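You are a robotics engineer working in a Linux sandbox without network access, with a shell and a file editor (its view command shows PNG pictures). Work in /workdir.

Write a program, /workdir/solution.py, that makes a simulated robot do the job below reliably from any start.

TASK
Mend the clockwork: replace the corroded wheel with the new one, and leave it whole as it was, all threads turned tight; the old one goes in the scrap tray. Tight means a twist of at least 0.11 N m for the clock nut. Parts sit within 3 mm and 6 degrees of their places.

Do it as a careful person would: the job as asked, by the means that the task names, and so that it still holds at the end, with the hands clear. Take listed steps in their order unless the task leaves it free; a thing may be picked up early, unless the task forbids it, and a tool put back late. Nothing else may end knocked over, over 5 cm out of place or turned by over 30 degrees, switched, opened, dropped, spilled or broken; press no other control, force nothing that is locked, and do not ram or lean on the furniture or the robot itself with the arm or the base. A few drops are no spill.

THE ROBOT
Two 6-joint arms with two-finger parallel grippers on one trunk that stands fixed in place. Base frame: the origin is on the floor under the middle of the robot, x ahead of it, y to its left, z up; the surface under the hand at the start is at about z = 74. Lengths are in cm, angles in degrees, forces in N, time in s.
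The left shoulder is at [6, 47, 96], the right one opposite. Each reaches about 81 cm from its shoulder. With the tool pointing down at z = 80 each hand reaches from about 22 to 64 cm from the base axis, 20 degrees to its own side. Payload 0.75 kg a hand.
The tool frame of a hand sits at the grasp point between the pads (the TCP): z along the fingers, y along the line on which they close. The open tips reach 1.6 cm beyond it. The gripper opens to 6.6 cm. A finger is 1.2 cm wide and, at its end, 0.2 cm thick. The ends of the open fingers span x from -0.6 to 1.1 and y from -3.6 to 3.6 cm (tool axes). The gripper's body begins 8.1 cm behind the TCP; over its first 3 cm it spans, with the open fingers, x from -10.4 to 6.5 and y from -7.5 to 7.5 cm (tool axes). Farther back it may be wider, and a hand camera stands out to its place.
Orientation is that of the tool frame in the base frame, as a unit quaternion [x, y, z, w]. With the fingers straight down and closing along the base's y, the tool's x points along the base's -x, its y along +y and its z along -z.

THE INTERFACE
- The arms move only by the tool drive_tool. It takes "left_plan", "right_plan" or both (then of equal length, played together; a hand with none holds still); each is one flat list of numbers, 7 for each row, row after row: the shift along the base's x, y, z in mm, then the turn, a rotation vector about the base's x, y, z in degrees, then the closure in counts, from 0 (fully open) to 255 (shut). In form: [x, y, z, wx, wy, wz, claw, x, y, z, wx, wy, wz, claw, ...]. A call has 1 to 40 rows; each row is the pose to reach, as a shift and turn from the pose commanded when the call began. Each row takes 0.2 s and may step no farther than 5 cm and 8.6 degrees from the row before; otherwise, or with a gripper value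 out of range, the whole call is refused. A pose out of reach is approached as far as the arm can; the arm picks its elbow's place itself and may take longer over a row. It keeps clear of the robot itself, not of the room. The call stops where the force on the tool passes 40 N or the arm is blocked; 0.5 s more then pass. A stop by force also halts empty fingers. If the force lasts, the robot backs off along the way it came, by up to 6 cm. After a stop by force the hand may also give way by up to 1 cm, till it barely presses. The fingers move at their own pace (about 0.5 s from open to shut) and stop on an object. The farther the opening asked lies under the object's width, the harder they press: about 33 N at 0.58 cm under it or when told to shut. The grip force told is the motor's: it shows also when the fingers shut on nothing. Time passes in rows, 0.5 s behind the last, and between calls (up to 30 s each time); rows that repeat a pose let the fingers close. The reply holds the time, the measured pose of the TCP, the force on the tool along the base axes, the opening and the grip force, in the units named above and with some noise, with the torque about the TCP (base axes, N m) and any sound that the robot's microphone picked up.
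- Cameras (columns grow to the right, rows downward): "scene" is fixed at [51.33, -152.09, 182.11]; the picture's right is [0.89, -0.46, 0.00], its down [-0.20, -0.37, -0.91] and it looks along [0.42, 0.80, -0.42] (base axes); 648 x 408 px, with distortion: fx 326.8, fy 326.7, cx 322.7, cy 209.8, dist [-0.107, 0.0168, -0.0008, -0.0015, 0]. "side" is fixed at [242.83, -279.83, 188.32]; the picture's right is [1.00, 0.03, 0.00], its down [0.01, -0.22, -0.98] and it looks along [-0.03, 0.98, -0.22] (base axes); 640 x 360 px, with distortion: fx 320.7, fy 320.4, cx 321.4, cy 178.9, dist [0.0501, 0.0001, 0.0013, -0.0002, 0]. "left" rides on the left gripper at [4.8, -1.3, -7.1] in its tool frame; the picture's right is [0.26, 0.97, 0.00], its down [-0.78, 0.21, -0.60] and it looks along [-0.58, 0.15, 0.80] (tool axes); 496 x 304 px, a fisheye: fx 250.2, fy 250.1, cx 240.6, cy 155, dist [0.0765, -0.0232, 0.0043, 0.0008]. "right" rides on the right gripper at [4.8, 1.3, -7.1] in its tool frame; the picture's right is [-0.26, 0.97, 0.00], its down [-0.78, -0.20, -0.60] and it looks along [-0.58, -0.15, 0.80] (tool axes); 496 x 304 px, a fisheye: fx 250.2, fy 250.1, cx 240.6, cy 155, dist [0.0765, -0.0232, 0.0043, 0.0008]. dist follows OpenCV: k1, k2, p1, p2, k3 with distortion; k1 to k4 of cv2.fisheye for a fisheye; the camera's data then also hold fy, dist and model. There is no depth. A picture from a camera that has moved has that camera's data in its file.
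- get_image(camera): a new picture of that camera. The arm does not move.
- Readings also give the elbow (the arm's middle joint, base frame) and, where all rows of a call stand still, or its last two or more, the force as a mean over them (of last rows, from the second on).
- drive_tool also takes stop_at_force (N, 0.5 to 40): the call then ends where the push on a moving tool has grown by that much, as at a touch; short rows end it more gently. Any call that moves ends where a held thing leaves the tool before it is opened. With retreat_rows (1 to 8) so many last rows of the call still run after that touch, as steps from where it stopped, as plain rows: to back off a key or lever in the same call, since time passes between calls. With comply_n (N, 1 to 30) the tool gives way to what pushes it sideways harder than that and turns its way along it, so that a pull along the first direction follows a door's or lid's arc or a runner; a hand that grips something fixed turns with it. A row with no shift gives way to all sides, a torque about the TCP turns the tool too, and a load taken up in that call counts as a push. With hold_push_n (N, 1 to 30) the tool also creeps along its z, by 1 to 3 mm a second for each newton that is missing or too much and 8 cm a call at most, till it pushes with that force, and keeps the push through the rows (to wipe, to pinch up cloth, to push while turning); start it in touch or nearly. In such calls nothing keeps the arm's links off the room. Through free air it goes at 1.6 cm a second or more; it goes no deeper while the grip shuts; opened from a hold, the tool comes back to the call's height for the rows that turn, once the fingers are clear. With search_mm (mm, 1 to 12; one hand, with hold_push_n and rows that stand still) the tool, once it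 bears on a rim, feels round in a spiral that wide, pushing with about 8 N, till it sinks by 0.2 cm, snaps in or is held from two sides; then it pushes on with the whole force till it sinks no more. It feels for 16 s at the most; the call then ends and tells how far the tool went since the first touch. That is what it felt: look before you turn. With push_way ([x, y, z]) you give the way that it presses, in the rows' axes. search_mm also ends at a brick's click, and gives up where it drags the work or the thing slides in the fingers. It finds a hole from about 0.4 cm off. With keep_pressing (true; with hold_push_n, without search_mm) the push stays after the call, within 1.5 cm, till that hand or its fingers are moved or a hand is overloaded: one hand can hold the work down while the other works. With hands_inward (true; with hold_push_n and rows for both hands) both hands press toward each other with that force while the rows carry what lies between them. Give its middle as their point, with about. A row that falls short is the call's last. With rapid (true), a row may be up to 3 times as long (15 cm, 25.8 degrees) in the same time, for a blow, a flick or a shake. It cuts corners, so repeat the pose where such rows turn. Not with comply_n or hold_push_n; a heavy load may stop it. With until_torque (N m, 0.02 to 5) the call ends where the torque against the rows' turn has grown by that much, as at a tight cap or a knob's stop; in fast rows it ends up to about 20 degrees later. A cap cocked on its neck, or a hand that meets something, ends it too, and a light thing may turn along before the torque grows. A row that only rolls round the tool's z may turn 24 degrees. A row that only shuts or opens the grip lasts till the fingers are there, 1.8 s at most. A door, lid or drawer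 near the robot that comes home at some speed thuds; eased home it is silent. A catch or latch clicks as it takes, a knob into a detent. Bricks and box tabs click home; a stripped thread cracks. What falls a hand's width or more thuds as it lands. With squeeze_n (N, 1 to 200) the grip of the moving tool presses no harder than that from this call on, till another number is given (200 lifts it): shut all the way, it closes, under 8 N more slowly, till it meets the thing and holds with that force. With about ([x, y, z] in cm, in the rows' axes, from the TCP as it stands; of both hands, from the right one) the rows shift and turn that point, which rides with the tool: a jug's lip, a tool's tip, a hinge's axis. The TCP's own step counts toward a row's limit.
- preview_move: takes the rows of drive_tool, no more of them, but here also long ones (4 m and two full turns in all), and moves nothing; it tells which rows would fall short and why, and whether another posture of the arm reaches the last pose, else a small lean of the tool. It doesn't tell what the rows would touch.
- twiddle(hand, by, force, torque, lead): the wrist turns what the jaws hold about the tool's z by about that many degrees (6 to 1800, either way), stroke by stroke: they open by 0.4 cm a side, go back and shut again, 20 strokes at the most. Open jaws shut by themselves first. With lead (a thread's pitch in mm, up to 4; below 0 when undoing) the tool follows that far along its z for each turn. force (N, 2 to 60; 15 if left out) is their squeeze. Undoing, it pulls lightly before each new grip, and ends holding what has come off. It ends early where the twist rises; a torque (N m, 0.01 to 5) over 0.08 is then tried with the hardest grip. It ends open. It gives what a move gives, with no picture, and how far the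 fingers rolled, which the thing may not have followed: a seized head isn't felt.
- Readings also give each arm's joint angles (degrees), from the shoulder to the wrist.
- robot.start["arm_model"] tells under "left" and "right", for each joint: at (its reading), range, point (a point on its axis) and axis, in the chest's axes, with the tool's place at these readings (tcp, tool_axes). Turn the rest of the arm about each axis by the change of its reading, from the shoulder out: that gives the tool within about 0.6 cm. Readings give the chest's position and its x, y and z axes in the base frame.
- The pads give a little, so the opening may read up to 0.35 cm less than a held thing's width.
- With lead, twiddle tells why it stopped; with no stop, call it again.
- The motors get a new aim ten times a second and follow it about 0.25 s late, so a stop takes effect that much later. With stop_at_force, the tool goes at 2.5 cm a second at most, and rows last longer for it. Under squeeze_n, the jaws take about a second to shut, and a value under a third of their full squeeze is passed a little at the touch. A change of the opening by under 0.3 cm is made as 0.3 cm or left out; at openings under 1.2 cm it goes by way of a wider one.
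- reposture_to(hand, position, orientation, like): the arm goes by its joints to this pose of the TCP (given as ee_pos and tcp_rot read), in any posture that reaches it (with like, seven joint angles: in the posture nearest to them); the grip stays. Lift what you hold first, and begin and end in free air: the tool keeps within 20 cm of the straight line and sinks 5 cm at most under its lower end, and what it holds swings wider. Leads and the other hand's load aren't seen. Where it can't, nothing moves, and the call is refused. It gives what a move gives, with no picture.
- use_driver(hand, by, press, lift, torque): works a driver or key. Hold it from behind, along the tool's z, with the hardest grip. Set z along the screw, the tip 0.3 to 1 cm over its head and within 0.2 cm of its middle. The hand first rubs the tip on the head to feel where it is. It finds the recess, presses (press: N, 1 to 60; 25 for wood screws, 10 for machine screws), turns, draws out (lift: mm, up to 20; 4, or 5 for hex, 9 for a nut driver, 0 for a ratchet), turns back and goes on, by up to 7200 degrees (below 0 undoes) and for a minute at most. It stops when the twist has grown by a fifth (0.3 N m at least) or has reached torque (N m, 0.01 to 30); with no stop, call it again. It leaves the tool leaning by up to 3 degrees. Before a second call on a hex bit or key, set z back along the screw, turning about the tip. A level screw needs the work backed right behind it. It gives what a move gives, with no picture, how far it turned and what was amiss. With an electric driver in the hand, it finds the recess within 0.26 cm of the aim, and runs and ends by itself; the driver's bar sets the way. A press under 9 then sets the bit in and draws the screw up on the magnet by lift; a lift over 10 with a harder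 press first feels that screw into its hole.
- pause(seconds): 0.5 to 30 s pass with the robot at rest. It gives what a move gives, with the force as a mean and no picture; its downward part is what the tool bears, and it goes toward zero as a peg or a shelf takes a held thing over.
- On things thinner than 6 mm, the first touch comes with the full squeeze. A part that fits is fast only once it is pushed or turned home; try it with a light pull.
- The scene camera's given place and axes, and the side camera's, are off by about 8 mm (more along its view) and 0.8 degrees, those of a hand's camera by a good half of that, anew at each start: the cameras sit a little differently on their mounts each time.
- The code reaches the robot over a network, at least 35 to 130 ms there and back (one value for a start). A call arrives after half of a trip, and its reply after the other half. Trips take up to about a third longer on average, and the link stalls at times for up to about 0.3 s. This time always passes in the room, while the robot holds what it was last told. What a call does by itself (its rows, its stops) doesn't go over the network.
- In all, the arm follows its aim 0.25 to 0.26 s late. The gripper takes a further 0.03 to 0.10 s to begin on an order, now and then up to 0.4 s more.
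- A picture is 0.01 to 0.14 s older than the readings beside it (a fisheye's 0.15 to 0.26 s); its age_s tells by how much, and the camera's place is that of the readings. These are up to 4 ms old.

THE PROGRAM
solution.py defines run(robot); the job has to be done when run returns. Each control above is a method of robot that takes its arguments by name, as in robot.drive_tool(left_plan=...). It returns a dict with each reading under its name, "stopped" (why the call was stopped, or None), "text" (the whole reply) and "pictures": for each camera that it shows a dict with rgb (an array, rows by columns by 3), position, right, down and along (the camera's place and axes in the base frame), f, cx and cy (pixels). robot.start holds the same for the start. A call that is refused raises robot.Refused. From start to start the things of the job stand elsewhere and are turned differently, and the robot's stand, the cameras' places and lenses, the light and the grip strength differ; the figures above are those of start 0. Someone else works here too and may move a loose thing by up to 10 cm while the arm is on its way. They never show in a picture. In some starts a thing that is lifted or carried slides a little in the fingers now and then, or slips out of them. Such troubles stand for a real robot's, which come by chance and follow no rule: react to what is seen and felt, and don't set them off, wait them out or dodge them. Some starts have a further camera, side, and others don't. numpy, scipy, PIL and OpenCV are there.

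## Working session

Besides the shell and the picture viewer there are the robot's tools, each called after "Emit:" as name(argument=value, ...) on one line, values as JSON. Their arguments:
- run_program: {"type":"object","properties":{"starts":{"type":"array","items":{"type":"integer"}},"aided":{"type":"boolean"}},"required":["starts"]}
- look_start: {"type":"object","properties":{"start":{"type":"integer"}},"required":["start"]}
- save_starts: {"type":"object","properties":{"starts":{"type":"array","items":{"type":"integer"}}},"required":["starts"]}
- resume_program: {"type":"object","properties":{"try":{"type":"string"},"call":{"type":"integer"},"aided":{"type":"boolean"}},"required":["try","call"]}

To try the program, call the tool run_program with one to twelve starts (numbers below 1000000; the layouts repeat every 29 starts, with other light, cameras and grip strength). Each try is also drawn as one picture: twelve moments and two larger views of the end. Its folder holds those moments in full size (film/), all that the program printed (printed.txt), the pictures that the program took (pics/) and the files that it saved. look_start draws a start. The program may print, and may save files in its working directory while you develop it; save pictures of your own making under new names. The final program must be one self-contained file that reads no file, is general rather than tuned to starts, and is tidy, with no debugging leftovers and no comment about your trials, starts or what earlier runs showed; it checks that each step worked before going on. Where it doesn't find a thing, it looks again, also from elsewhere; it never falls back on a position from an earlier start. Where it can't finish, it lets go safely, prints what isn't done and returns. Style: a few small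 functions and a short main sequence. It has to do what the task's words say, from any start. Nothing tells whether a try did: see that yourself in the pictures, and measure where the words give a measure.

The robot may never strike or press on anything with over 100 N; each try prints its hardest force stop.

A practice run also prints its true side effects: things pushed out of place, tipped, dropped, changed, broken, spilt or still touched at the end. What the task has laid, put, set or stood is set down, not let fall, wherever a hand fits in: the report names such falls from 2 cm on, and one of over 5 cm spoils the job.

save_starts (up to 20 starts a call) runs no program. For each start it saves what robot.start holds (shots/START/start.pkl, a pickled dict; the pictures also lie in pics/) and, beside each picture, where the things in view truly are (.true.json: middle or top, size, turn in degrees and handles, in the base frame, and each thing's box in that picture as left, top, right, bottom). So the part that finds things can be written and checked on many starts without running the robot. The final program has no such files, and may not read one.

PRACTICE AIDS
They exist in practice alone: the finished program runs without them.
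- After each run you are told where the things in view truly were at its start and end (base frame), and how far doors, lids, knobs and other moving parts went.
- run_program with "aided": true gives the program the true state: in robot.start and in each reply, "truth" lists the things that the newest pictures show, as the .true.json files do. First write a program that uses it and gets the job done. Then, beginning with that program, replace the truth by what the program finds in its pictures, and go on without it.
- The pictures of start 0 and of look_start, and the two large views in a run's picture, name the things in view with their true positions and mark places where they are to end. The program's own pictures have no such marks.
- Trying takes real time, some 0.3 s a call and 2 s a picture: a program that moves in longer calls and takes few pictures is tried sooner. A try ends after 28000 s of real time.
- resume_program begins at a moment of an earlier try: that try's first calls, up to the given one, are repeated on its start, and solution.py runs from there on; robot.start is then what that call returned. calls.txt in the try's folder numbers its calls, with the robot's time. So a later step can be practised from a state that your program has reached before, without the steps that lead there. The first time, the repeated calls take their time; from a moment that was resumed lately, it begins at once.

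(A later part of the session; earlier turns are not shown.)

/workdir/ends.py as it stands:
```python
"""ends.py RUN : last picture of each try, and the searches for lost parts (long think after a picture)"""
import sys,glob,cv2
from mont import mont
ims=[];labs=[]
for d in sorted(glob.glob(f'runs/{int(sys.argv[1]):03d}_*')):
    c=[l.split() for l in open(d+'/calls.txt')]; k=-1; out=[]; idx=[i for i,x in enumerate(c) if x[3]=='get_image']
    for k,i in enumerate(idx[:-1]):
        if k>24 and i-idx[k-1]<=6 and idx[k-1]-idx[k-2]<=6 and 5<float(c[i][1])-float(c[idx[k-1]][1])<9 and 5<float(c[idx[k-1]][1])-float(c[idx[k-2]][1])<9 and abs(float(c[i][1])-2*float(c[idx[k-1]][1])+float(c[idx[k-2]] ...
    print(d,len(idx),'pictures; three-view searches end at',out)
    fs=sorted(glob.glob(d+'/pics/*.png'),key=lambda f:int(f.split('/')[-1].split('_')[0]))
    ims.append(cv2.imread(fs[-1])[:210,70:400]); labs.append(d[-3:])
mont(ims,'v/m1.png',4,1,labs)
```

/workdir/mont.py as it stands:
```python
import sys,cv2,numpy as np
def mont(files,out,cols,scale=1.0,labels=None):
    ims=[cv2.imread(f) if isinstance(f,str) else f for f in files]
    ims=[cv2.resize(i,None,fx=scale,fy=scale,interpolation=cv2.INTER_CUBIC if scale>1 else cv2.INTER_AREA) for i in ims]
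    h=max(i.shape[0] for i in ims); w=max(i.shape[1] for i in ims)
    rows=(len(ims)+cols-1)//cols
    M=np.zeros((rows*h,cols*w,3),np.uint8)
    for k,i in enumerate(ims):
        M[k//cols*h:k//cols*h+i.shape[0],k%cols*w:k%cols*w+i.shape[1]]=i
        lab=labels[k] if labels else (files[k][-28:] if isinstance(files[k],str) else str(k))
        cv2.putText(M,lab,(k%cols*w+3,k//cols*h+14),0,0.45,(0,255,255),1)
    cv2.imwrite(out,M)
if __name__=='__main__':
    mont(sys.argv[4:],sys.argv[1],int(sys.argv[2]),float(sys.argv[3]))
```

Emit:
run_program(starts=[181,182,183,184,185,186,187,188,189,190,191,192])

```text
start 181: the program ran to its end; ended at 1226 s after 1007 calls; force stops 0; side effects: none; picture: runs/092_start181/film.png
truly, at the start (base frame, cm): clock movement middle [46.9, 8.3, 80.8], turned -56.0 degrees; hour wheel middle [46.9, 8.3, 83.3], turned -56.0 degrees; new wheel middle [42.0, 32.9, 74.9], turned -167.0 degrees; dial ring middle [47.4, 8.7, 83.2], turned -56.0 degrees; minute hand middle [49.6, 10.1, 85.8], turned -56.0 degrees; hour hand middle [48.8, 9.6, 84.7], turned -56.0 degrees; clock nut middle [46.9, 8.3, 87.1], turned -56.0 degrees; corroded wheel middle [42.7, 9.1, 81.7], turned -56.0 degrees; scrap tray top [52.0, -36.0, 74.4], turned -90.0 degrees; leaflet middle [74.1, 24.5, 87.3], turned 90.0 degrees; scrap tray middle [52.0, -36.0, 75.2], turned -90.0 degrees
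truly, at the end (base frame, cm): clock movement middle [46.9, 8.3, 80.8], turned -56.0 degrees; hour wheel middle [46.9, 8.3, 83.3], turned -61.0 degrees; new wheel middle [42.8, 9.1, 81.7], turned -163.0 degrees; dial ring middle [47.4, 8.7, 83.2], turned -57.0 degrees; minute hand middle [49.6, 10.2, 85.8], turned -55.0 degrees; hour hand middle [48.8, 9.6, 84.7], turned -57.0 degrees; clock nut middle [46.9, 8.3, 87.1], turned -54.0 degrees; corroded wheel middle [52.2, -36.0, 75.3], turned -75.0 degrees; scrap tray top [52.0, -36.0, 74.4], turned -90.0 degrees; scrap tray middle [52.0, -36.0, 75.2], turned -90.0 degrees
The clock is mended.

start 182: the program ran to its end; ended at 1112 s after 954 calls; force stops 0; side effects: none; picture: runs/092_start182/film.png
truly, at the start (base frame, cm): clock movement middle [44.3, -8.8, 80.8], turned -47.0 degrees; hour wheel middle [44.3, -8.8, 83.3], turned -47.0 degrees; new wheel middle [52.7, 19.6, 74.9], turned 127.0 degrees; dial ring middle [44.8, -8.3, 83.2], turned -47.0 degrees; minute hand middle [46.7, -6.5, 85.8], turned -47.0 degrees; hour hand middle [46.0, -7.2, 84.7], turned -47.0 degrees; clock nut middle [44.3, -8.8, 87.1], turned -47.0 degrees; corroded wheel middle [40.1, -8.6, 81.7], turned -47.0 degrees; scrap tray top [52.0, -46.0, 74.4], turned -90.0 degrees; scrap tray middle [52.0, -46.0, 75.2], turned -90.0 degrees; leaflet middle [72.0, -34.9, 87.3], turned -90.0 degrees
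truly, at the end (base frame, cm): clock movement middle [44.3, -8.8, 80.8], turned -47.0 degrees; hour wheel middle [44.3, -8.7, 83.3], turned -46.0 degrees; new wheel middle [40.1, -8.6, 81.7], turned 95.0 degrees; dial ring middle [44.8, -8.3, 83.2], turned -47.0 degrees; minute hand middle [46.8, -6.6, 85.8], turned -49.0 degrees; hour hand middle [46.0, -7.2, 84.7], turned -47.0 degrees; clock nut middle [44.3, -8.8, 87.1], turned -69.0 degrees; corroded wheel middle [52.2, -46.4, 75.3], turned 47.0 degrees; scrap tray top [52.0, -46.0, 74.4], turned -90.0 degrees; scrap tray middle [52.0, -46.0, 75.2], turned -90.0 degrees
The clock is mended.

start 183: the program ran to its end; ended at 1373 s after 1077 calls; force stops 0; side effects: none; picture: runs/092_start183/film.png
truly, at the start (base frame, cm): clock movement middle [46.7, -8.8, 80.8], turned -146.0 degrees; hour wheel middle [46.7, -8.8, 83.3], turned -146.0 degrees; new wheel middle [42.6, 15.5, 74.9], turned -60.0 degrees; dial ring middle [47.0, -9.4, 83.2], turned -146.0 degrees; minute hand middle [48.5, -11.5, 85.8], turned -146.0 degrees; hour hand middle [48.0, -10.7, 84.7], turned -146.0 degrees; clock nut middle [46.7, -8.8, 87.1], turned -146.0 degrees; corroded wheel middle [47.5, -4.7, 81.7], turned -146.0 degrees; scrap tray top [52.0, -36.0, 74.4], turned -90.0 degrees; scrap tray middle [52.0, -36.0, 75.2], turned -90.0 degrees
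truly, at the end (base frame, cm): clock movement middle [46.7, -8.8, 80.8], turned -146.0 degrees; hour wheel middle [46.7, -8.8, 83.3], turned -148.0 degrees; new wheel middle [47.4, -4.7, 81.7], turned -62.0 degrees; dial ring middle [47.0, -9.4, 83.2], turned -146.0 degrees; minute hand middle [48.5, -11.5, 85.8], turned -145.0 degrees; hour hand middle [48.0, -10.7, 84.7], turned -145.0 degrees; clock nut middle [46.7, -8.8, 87.1], turned -146.0 degrees; corroded wheel middle [52.0, -36.0, 75.3], turned 150.0 degrees; scrap tray top [52.0, -36.0, 74.4], turned -90.0 degrees; scrap tray middle [52.0, -36.0, 75.2], turned -90.0 degrees
The clock is mended.

start 184: the program ran to its end; ended at 1264 s after 1046 calls; force stops 0; side effects: none; picture: runs/092_start184/film.png
truly, at the start (base frame, cm): clock movement middle [41.8, -4.5, 80.8], turned -121.0 degrees; hour wheel middle [41.8, -4.5, 83.3], turned -121.0 degrees; new wheel middle [42.1, 30.4, 74.9], turned 42.0 degrees; dial ring middle [42.4, -4.8, 83.2], turned -121.0 degrees; minute hand middle [44.6, -6.2, 85.8], turned -121.0 degrees; hour hand middle [43.8, -5.7, 84.7], turned -121.0 degrees; clock nut middle [41.8, -4.5, 87.1], turned -121.0 degrees; corroded wheel middle [40.8, -0.4, 81.7], turned -121.0 degrees; scrap tray top [47.0, -46.0, 74.4], turned -90.0 degrees; scrap tray middle [47.0, -46.0, 75.2], turned -90.0 degrees; leaflet middle [69.0, -32.3, 87.3], turned -87.0 degrees; leaflet middle [69.1, 14.5, 87.3], turned 90.0 degrees
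truly, at the end (base frame, cm): clock movement middle [41.8, -4.5, 80.8], turned -121.0 degrees; hour wheel middle [41.8, -4.5, 83.3], turned -121.0 degrees; new wheel middle [40.8, -0.4, 81.7], turned -4.0 degrees; dial ring middle [42.4, -4.8, 83.2], turned -121.0 degrees; minute hand middle [44.6, -6.2, 85.8], turned -120.0 degrees; hour hand middle [43.8, -5.7, 84.7], turned -121.0 degrees; clock nut middle [41.8, -4.5, 87.1], turned -105.0 degrees; corroded wheel middle [47.0, -46.0, 75.3], turned 136.0 degrees; scrap tray top [47.0, -46.0, 74.4], turned -90.0 degrees; scrap tray middle [47.0, -46.0, 75.2], turned -90.0 degrees
The clock is mended.

start 185: the program ran to its end; ended at 1133 s after 922 calls; force stops 0; side effects: none; picture: runs/092_start185/film.png
truly, at the start (base frame, cm): clock movement middle [41.2, -10.9, 80.8], turned -55.0 degrees; hour wheel middle [41.2, -10.9, 83.3], turned -55.0 degrees; new wheel middle [43.0, 11.4, 74.9], turned -27.0 degrees; dial ring middle [41.7, -10.6, 83.2], turned -55.0 degrees; minute hand middle [43.9, -9.0, 85.8], turned -55.0 degrees; hour hand middle [43.1, -9.6, 84.7], turned -55.0 degrees; clock nut middle [41.2, -10.9, 87.1], turned -55.0 degrees; corroded wheel middle [37.1, -10.2, 81.7], turned -55.0 degrees; scrap tray top [47.0, -51.0, 74.4], turned -90.0 degrees
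truly, at the end (base frame, cm): clock movement middle [41.2, -10.9, 80.8], turned -55.0 degrees; hour wheel middle [41.2, -10.9, 83.3], turned -43.0 degrees; new wheel middle [37.1, -10.2, 81.7], turned -112.0 degrees; dial ring middle [41.8, -10.5, 83.2], turned -55.0 degrees; corroded wheel middle [47.2, -51.1, 75.3], turned 30.0 degrees; scrap tray top [47.0, -51.0, 74.4], turned -90.0 degrees; scrap tray middle [47.0, -51.0, 75.2], turned -90.0 degrees
The clock is mended.

start 186: the program ran to its end; ended at 1468 s after 1127 calls; force stops 0; side effects: none; picture: runs/092_start186/film.png
truly, at the start (base frame, cm): clock movement middle [47.6, 6.0, 80.8], turned -98.0 degrees; hour wheel middle [47.6, 6.0, 83.3], turned -98.0 degrees; new wheel middle [55.8, 41.3, 74.9], turned 128.0 degrees; dial ring middle [48.2, 5.9, 83.2], turned -98.0 degrees; minute hand middle [50.8, 5.5, 85.8], turned -98.0 degrees; hour hand middle [49.9, 5.7, 84.7], turned -98.0 degrees; clock nut middle [47.6, 6.0, 87.1], turned -98.0 degrees; corroded wheel middle [45.0, 9.4, 81.7], turned -98.0 degrees; scrap tray top [57.0, -31.0, 74.4], turned -90.0 degrees; scrap tray middle [57.0, -31.0, 75.2], turned -90.0 degrees
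truly, at the end (base frame, cm): clock movement middle [47.6, 6.0, 80.8], turned -98.0 degrees; hour wheel middle [47.6, 6.0, 83.3], turned -99.0 degrees; new wheel middle [45.1, 9.4, 81.7], turned 74.0 degrees; dial ring middle [48.2, 5.9, 83.2], turned -98.0 degrees; minute hand middle [50.8, 5.4, 85.8], turned -100.0 degrees; hour hand middle [49.8, 5.5, 84.7], turned -103.0 degrees; clock nut middle [47.6, 6.0, 87.1], turned -93.0 degrees; corroded wheel middle [57.2, -31.2, 75.3], turned -73.0 degrees; scrap tray top [57.0, -31.0, 74.4], turned -90.0 degrees; scrap tray middle [57.0, -31.0, 75.2], turned -90.0 degrees
The clock is mended.

start 187: the program ran to its end; ended at 1560 s after 1155 calls; force stops 0; side effects: none; picture: runs/092_start187/film.png
truly, at the start (base frame, cm): clock movement middle [47.4, -9.6, 80.8], turned -112.0 degrees; hour wheel middle [47.4, -9.6, 83.3], turned -112.0 degrees; new wheel middle [56.4, 26.1, 74.9], turned -9.0 degrees; dial ring middle [48.0, -9.9, 83.2], turned -112.0 degrees; minute hand middle [50.4, -10.9, 85.8], turned -112.0 degrees; hour hand middle [49.5, -10.5, 84.7], turned -112.0 degrees; clock nut middle [47.4, -9.6, 87.1], turned -112.0 degrees; corroded wheel middle [45.8, -5.8, 81.7], turned -112.0 degrees; scrap tray top [52.0, -46.0, 74.4], turned -90.0 degrees; scrap tray middle [52.0, -46.0, 75.2], turned -90.0 degrees
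truly, at the end (base frame, cm): clock movement middle [47.4, -9.6, 80.8], turned -112.0 degrees; hour wheel middle [47.4, -9.6, 83.3], turned -120.0 degrees; new wheel middle [45.8, -5.7, 81.7], turned -106.0 degrees; dial ring middle [48.0, -9.9, 83.2], turned -112.0 degrees; minute hand middle [50.4, -11.0, 85.8], turned -114.0 degrees; hour hand middle [49.6, -10.5, 84.7], turned -111.0 degrees; clock nut middle [47.4, -9.6, 87.1], turned 12.0 degrees; corroded wheel middle [52.0, -46.1, 75.3], turned -135.0 degrees; scrap tray top [52.0, -46.0, 74.4], turned -90.0 degrees; scrap tray middle [52.0, -46.0, 75.2], turned -90.0 degrees
The clock is mended.

start 188: the program ran to its end; ended at 1129 s after 967 calls; force stops 0; side effects: none; picture: runs/092_start188/film.png
truly, at the start (base frame, cm): clock movement middle [41.1, -1.9, 80.8], turned -89.0 degrees; hour wheel middle [41.1, -1.9, 83.3], turned -89.0 degrees; new wheel middle [50.9, 19.9, 74.9], turned -102.0 degrees; dial ring middle [41.8, -1.9, 83.2], turned -89.0 degrees; minute hand middle [44.4, -1.8, 85.8], turned -89.0 degrees; hour hand middle [43.4, -1.9, 84.7], turned -89.0 degrees; clock nut middle [41.1, -1.9, 87.1], turned -89.0 degrees; corroded wheel middle [38.0, 1.0, 81.7], turned -89.0 degrees; scrap tray top [43.7, -24.1, 74.4], turned -33.0 degrees; scrap tray middle [43.7, -24.1, 75.2], turned -33.0 degrees
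truly, at the end (base frame, cm): clock movement middle [41.1, -1.9, 80.8], turned -89.0 degrees; hour wheel middle [41.1, -1.9, 83.3], turned -96.0 degrees; new wheel middle [38.0, 0.9, 81.7], turned -145.0 degrees; dial ring middle [41.8, -1.9, 83.2], turned -89.0 degrees; minute hand middle [44.4, -1.7, 85.8], turned -86.0 degrees; hour hand middle [43.4, -1.8, 84.7], turned -87.0 degrees; clock nut middle [41.1, -1.9, 87.1], turned -64.0 degrees; corroded wheel middle [43.7, -24.3, 75.3], turned -177.0 degrees; scrap tray top [43.7, -24.1, 74.4], turned -33.0 degrees; scrap tray middle [43.7, -24.1, 75.2], turned -33.0 degrees; leaflet middle [66.8, -45.2, 87.3], turned -92.0 degrees
The clock is mended.

start 189: the program ran to its end; ended at 1177 s after 955 calls; force stops 0; side effects: none; picture: runs/092_start189/film.png
truly, at the start (base frame, cm): clock movement middle [38.9, 0.6, 80.8], turned -96.0 degrees; hour wheel middle [38.9, 0.6, 83.3], turned -96.0 degrees; new wheel middle [56.7, 13.2, 74.9], turned 162.0 degrees; dial ring middle [39.6, 0.5, 83.2], turned -96.0 degrees; minute hand middle [42.2, 0.3, 85.8], turned -96.0 degrees; hour hand middle [41.2, 0.4, 84.7], turned -96.0 degrees; clock nut middle [38.9, 0.6, 87.1], turned -96.0 degrees; corroded wheel middle [36.2, 3.8, 81.7], turned -96.0 degrees; scrap tray top [52.0, -46.0, 74.4], turned -90.0 degrees; scrap tray middle [52.0, -46.0, 75.2], turned -90.0 degrees
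truly, at the end (base frame, cm): clock movement middle [38.9, 0.6, 80.8], turned -96.0 degrees; hour wheel middle [38.9, 0.5, 83.3], turned -109.0 degrees; new wheel middle [36.3, 3.8, 81.7], turned -163.0 degrees; dial ring middle [39.6, 0.5, 83.2], turned -96.0 degrees; minute hand middle [42.2, 0.2, 85.8], turned -97.0 degrees; hour hand middle [41.2, 0.3, 84.7], turned -98.0 degrees; clock nut middle [38.9, 0.6, 87.1], turned -70.0 degrees; corroded wheel middle [52.0, -46.1, 75.3], turned -162.0 degrees; scrap tray top [52.0, -46.0, 74.4], turned -90.0 degrees; scrap tray middle [52.0, -46.0, 75.2], turned -90.0 degrees
The clock is mended.

start 190: the program ran to its end; ended at 1237 s after 1001 calls; force stops 0; side effects: none; picture: runs/092_start190/film.png
truly, at the start (base frame, cm): clock movement middle [43.6, -2.8, 80.8], turned -71.0 degrees; hour wheel middle [43.6, -2.8, 83.3], turned -71.0 degrees; new wheel middle [52.4, 20.5, 74.9], turned 108.0 degrees; dial ring middle [44.2, -2.6, 83.2], turned -71.0 degrees; minute hand middle [46.7, -1.7, 85.8], turned -71.0 degrees; hour hand middle [45.8, -2.0, 84.7], turned -71.0 degrees; clock nut middle [43.6, -2.8, 87.1], turned -71.0 degrees; corroded wheel middle [39.8, -1.0, 81.7], turned -71.0 degrees; scrap tray top [52.0, -36.0, 74.4], turned -90.0 degrees; scrap tray middle [52.0, -36.0, 75.2], turned -90.0 degrees
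truly, at the end (base frame, cm): clock movement middle [43.6, -2.8, 80.8], turned -71.0 degrees; hour wheel middle [43.6, -2.8, 83.3], turned -74.0 degrees; new wheel middle [39.8, -1.0, 81.7], turned 158.0 degrees; dial ring middle [44.2, -2.6, 83.2], turned -71.0 degrees; minute hand middle [46.7, -1.7, 85.8], turned -70.0 degrees; hour hand middle [45.7, -1.9, 84.7], turned -68.0 degrees; clock nut middle [43.6, -2.8, 87.1], turned 53.0 degrees; corroded wheel middle [52.1, -36.1, 75.3], turned 46.0 degrees; scrap tray top [52.0, -36.0, 74.4], turned -90.0 degrees; scrap tray middle [52.0, -36.0, 75.2], turned -90.0 degrees
truly, parts that move: wool winder cone turns from 0 (shut) to 360 (open) degrees: 0 at the start, 0 to 0 on the way, 0 at the end
The clock is mended.

start 191: the program ran to its end; ended at 1167 s after 988 calls; force stops 0; side effects: none; picture: runs/092_start191/film.png
truly, at the start (base frame, cm): clock movement middle [46.5, 9.7, 80.8], turned -116.0 degrees; hour wheel middle [46.5, 9.7, 83.3], turned -116.0 degrees; new wheel middle [35.8, 32.6, 74.9], turned 149.0 degrees; dial ring middle [47.1, 9.4, 83.2], turned -116.0 degrees; minute hand middle [49.5, 8.2, 85.8], turned -116.0 degrees; hour hand middle [48.6, 8.6, 84.7], turned -116.0 degrees; clock nut middle [46.5, 9.7, 87.1], turned -116.0 degrees; corroded wheel middle [45.1, 13.6, 81.7], turned -116.0 degrees; scrap tray top [52.0, -36.0, 74.4], turned -90.0 degrees; scrap tray middle [52.0, -36.0, 75.2], turned -90.0 degrees
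truly, at the end (base frame, cm): clock movement middle [46.5, 9.6, 80.8], turned -116.0 degrees; hour wheel middle [46.5, 9.7, 83.3], turned -41.0 degrees; new wheel middle [45.1, 13.6, 81.7], turned 107.0 degrees; dial ring middle [47.1, 9.3, 83.2], turned -116.0 degrees; minute hand middle [49.5, 8.2, 85.8], turned -116.0 degrees; hour hand middle [48.6, 8.6, 84.7], turned -116.0 degrees; clock nut middle [46.5, 9.6, 87.1], turned -98.0 degrees; corroded wheel middle [52.3, -36.1, 75.3], turned -166.0 degrees; scrap tray top [52.0, -36.0, 74.4], turned -90.0 degrees; scrap tray middle [52.0, -36.0, 75.2], turned -90.0 degrees
The clock is mended.

start 192: the program ran to its end; ended at 1184 s after 1011 calls; force stops 0; side effects: none; picture: runs/092_start192/film.png
truly, at the start (base frame, cm): clock movement middle [42.7, -14.1, 80.8], turned -65.0 degrees; hour wheel middle [42.7, -14.1, 83.3], turned -65.0 degrees; new wheel middle [39.9, 6.8, 74.9], turned 134.0 degrees; dial ring middle [43.4, -13.8, 83.2], turned -65.0 degrees; minute hand middle [45.7, -12.7, 85.8], turned -65.0 degrees; hour hand middle [44.8, -13.1, 84.7], turned -65.0 degrees; clock nut middle [42.7, -14.1, 87.1], turned -65.0 degrees; corroded wheel middle [38.8, -12.7, 81.7], turned -65.0 degrees; scrap tray top [47.0, -41.0, 74.4], turned -90.0 degrees; scrap tray middle [47.0, -41.0, 75.2], turned -90.0 degrees; leaflet middle [69.7, -34.8, 87.3], turned -93.0 degrees; leaflet middle [69.1, 19.5, 87.3], turned 90.0 degrees
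truly, at the end (base frame, cm): clock movement middle [42.7, -14.1, 80.8], turned -65.0 degrees; hour wheel middle [42.8, -14.1, 83.3], turned -64.0 degrees; new wheel middle [38.8, -12.7, 81.7], turned 40.0 degrees; dial ring middle [43.4, -13.8, 83.2], turned -65.0 degrees; minute hand middle [45.8, -12.8, 85.8], turned -67.0 degrees; hour hand middle [44.8, -13.0, 84.7], turned -62.0 degrees; clock nut middle [42.7, -14.1, 87.1], turned 122.0 degrees; corroded wheel middle [47.2, -41.2, 75.3], turned -45.0 degrees; scrap tray top [47.0, -41.0, 74.4], turned -90.0 degrees; scrap tray middle [47.0, -41.0, 75.2], turned -90.0 degrees
truly, parts that move: wool winder cone turns from 0 (shut) to 360 (open) degrees: 0 at the start, 0 to 0 on the way, 0 at the end
The clock is mended.
```

```bash
cd /workdir && cmp solution.py old/solution_091.py && echo same; python3 ends.py 92; python3 - <<'E'
import glob
for d in sorted(glob.glob('runs/092_*')):
    c=[l.split() for l in open(d+'/calls.txt')]; k=0; out=[]
    for i,x in enumerate(c[:-1]):
        if x[3]=='get_image':
            k+=1; dt=float(c[i+1][1])-float(x[1])
            if k>26 and dt>8: out.append((k,round(dt)))
    print(d[-3:],out)
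E
```

```text
same
runs/092_start181 87 pictures; three-view searches end at [44, 47]
runs/092_start182 76 pictures; three-view searches end at []
runs/092_start183 88 pictures; three-view searches end at [47, 50]
runs/092_start184 81 pictures; three-view searches end at []
runs/092_start185 79 pictures; three-view searches end at []
runs/092_start186 100 pictures; three-view searches end at [53, 56, 83, 86]
runs/092_start187 100 pictures; three-view searches end at [38, 46, 49, 53, 56, 84]
runs/092_start188 75 pictures; three-view searches end at []
runs/092_start189 77 pictures; three-view searches end at []
runs/092_start190 84 pictures; three-view searches end at [73, 76]
runs/092_start191 81 pictures; three-view searches end at []
runs/092_start192 82 pictures; three-view searches end at []
181 [(42, 13)]
182 []
183 [(45, 17)]
184 []
185 []
186 [(51, 13), (81, 33), (84, 15)]
187 [(44, 17), (51, 17), (82, 36), (85, 16)]
188 []
189 []
190 [(71, 35), (74, 9)]
191 []
192 []
```

View /workdir/v/m1.png

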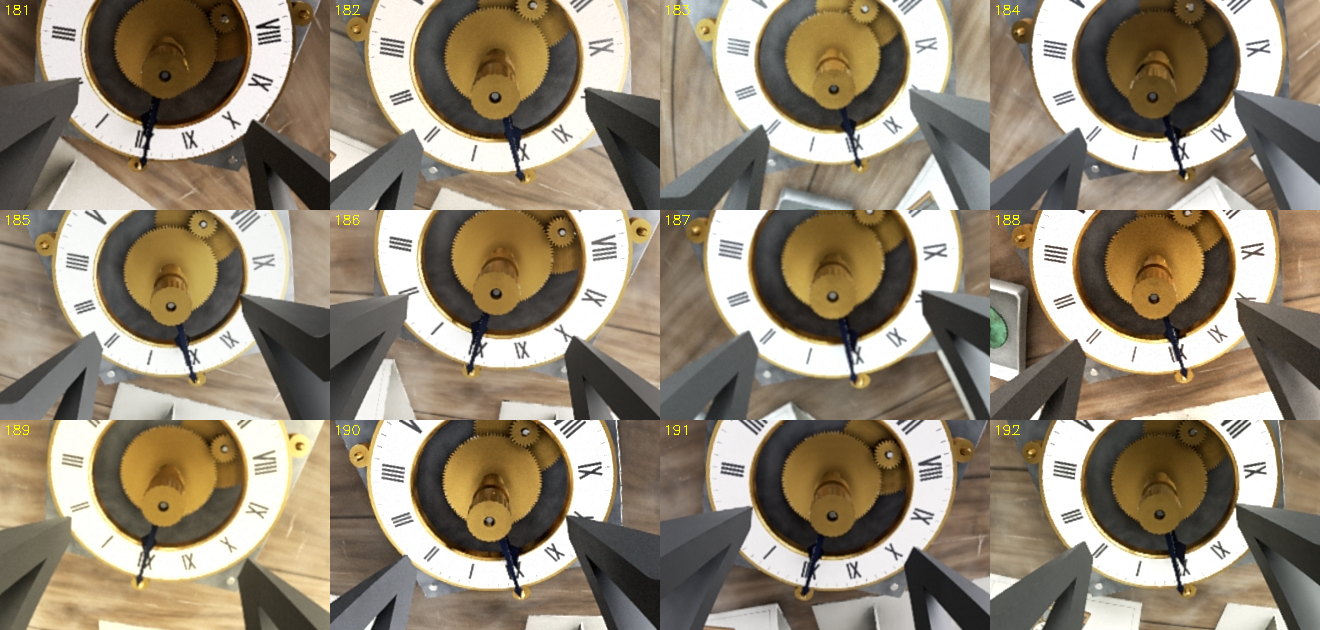

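```bash
cd /workdir && python3 - <<'E'
import glob,cv2
from mont import mont
ims=[];labs=[]
for s,k in (181,42),(183,45),(186,51),(186,81),(187,44),(187,51),(187,82),(190,71):
    d=f'runs/092_start{s}'; c=[l.split() for l in open(d+'/calls.txt')]; idx=[int(x[0]) for x in c if x[3]=='get_image']
    for j in (k-5,k-4,k-2,k+1):
        f=glob.glob(f'{d}/pics/{idx[j]:03d}_*.png')[0]; ims.append(cv2.imread(f)); labs.append(f'{s} call {idx[j]}')
mont(ims,'v/m1.png',4,0.62,labs)
E
```

```text
Traceback (most recent call last):
  File "<stdin>", line 7, in <module>
IndexError: list index out of range
```

View /workdir/v/m1.png

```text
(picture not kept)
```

```bash
cd /workdir && python3 - <<'E'
import glob,cv2
from mont import mont
ims=[];labs=[]
for s,k in (181,42),(183,45),(186,51),(186,81),(187,44),(187,51),(187,82),(190,71):
    d=f'runs/092_start{s}'; n=sum('get_image' in l for l in open(d+'/calls.txt'))
    fs=sorted(glob.glob(d+'/pics/*.png'),key=lambda f:int(f.split('/')[-1].split('_')[0]))[-n:]
    for j in (k-5,k-4,k-2,k+1):
        ims.append(cv2.imread(fs[j])); labs.append(f'{s} {fs[j].split("/")[-1][:-4]}')
mont(ims,'v/m2.png',4,0.62,labs)
E
```

```text
(no output)
```

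View /workdir/v/m2.png

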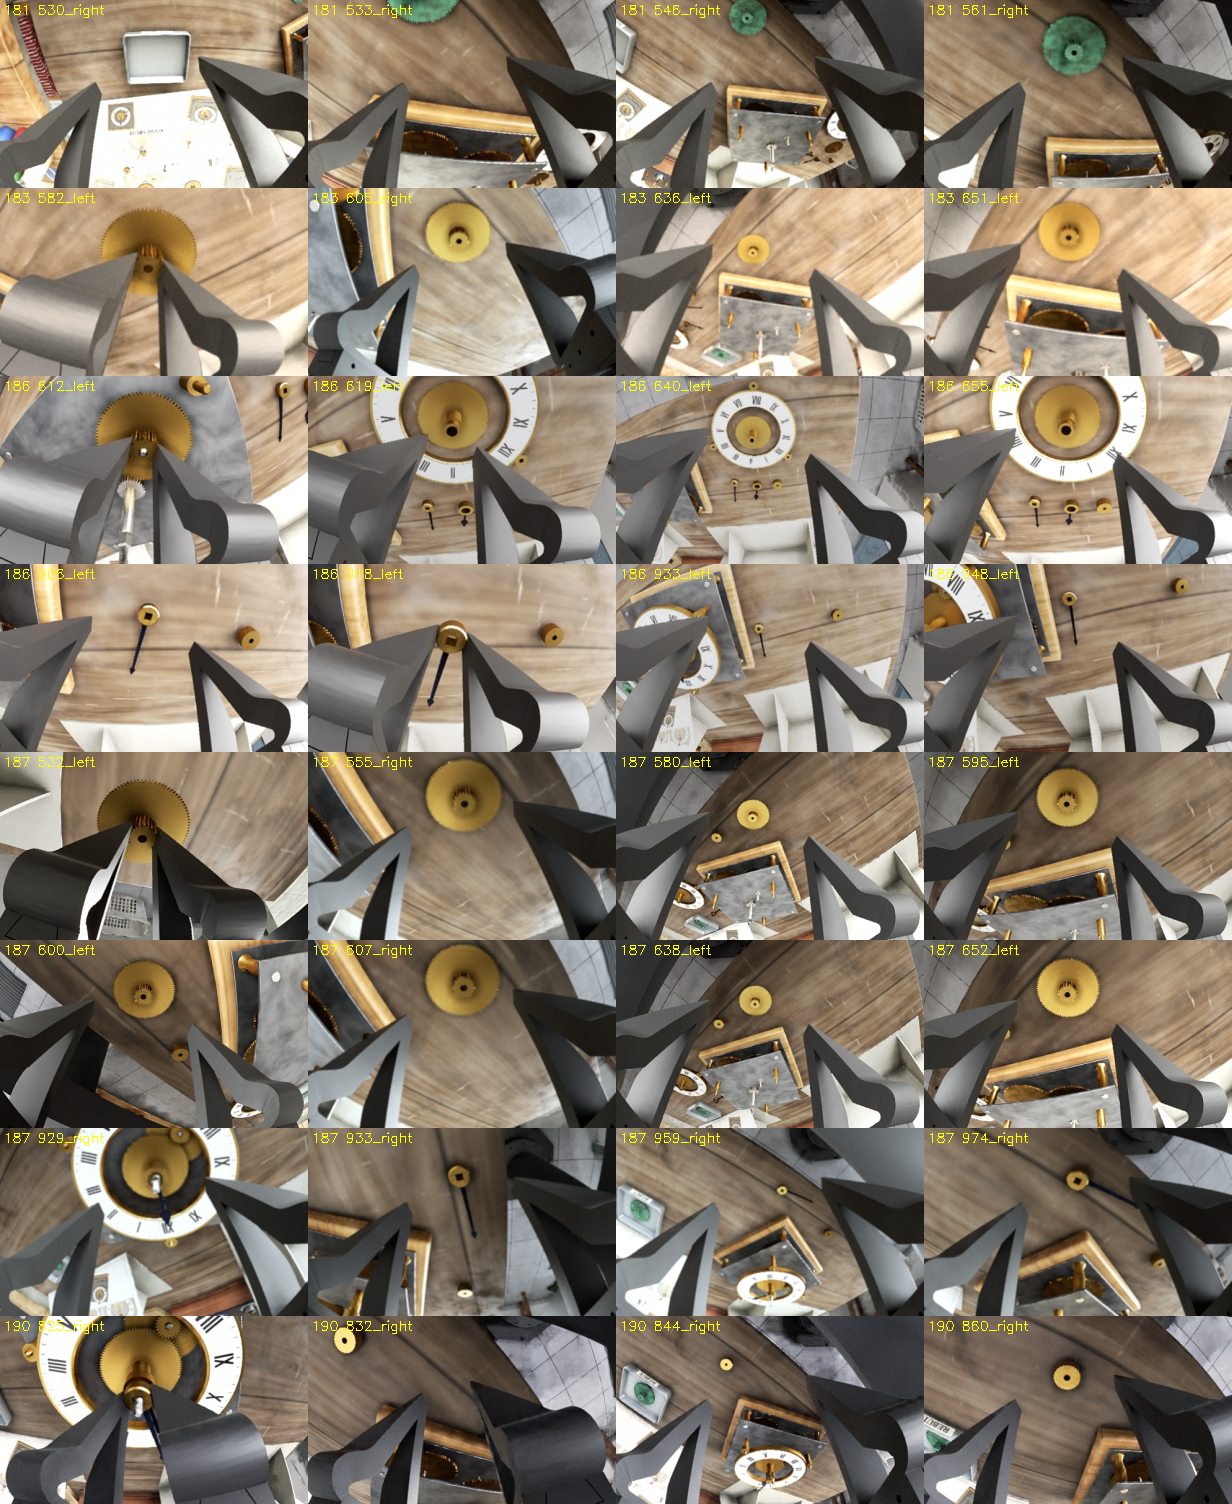

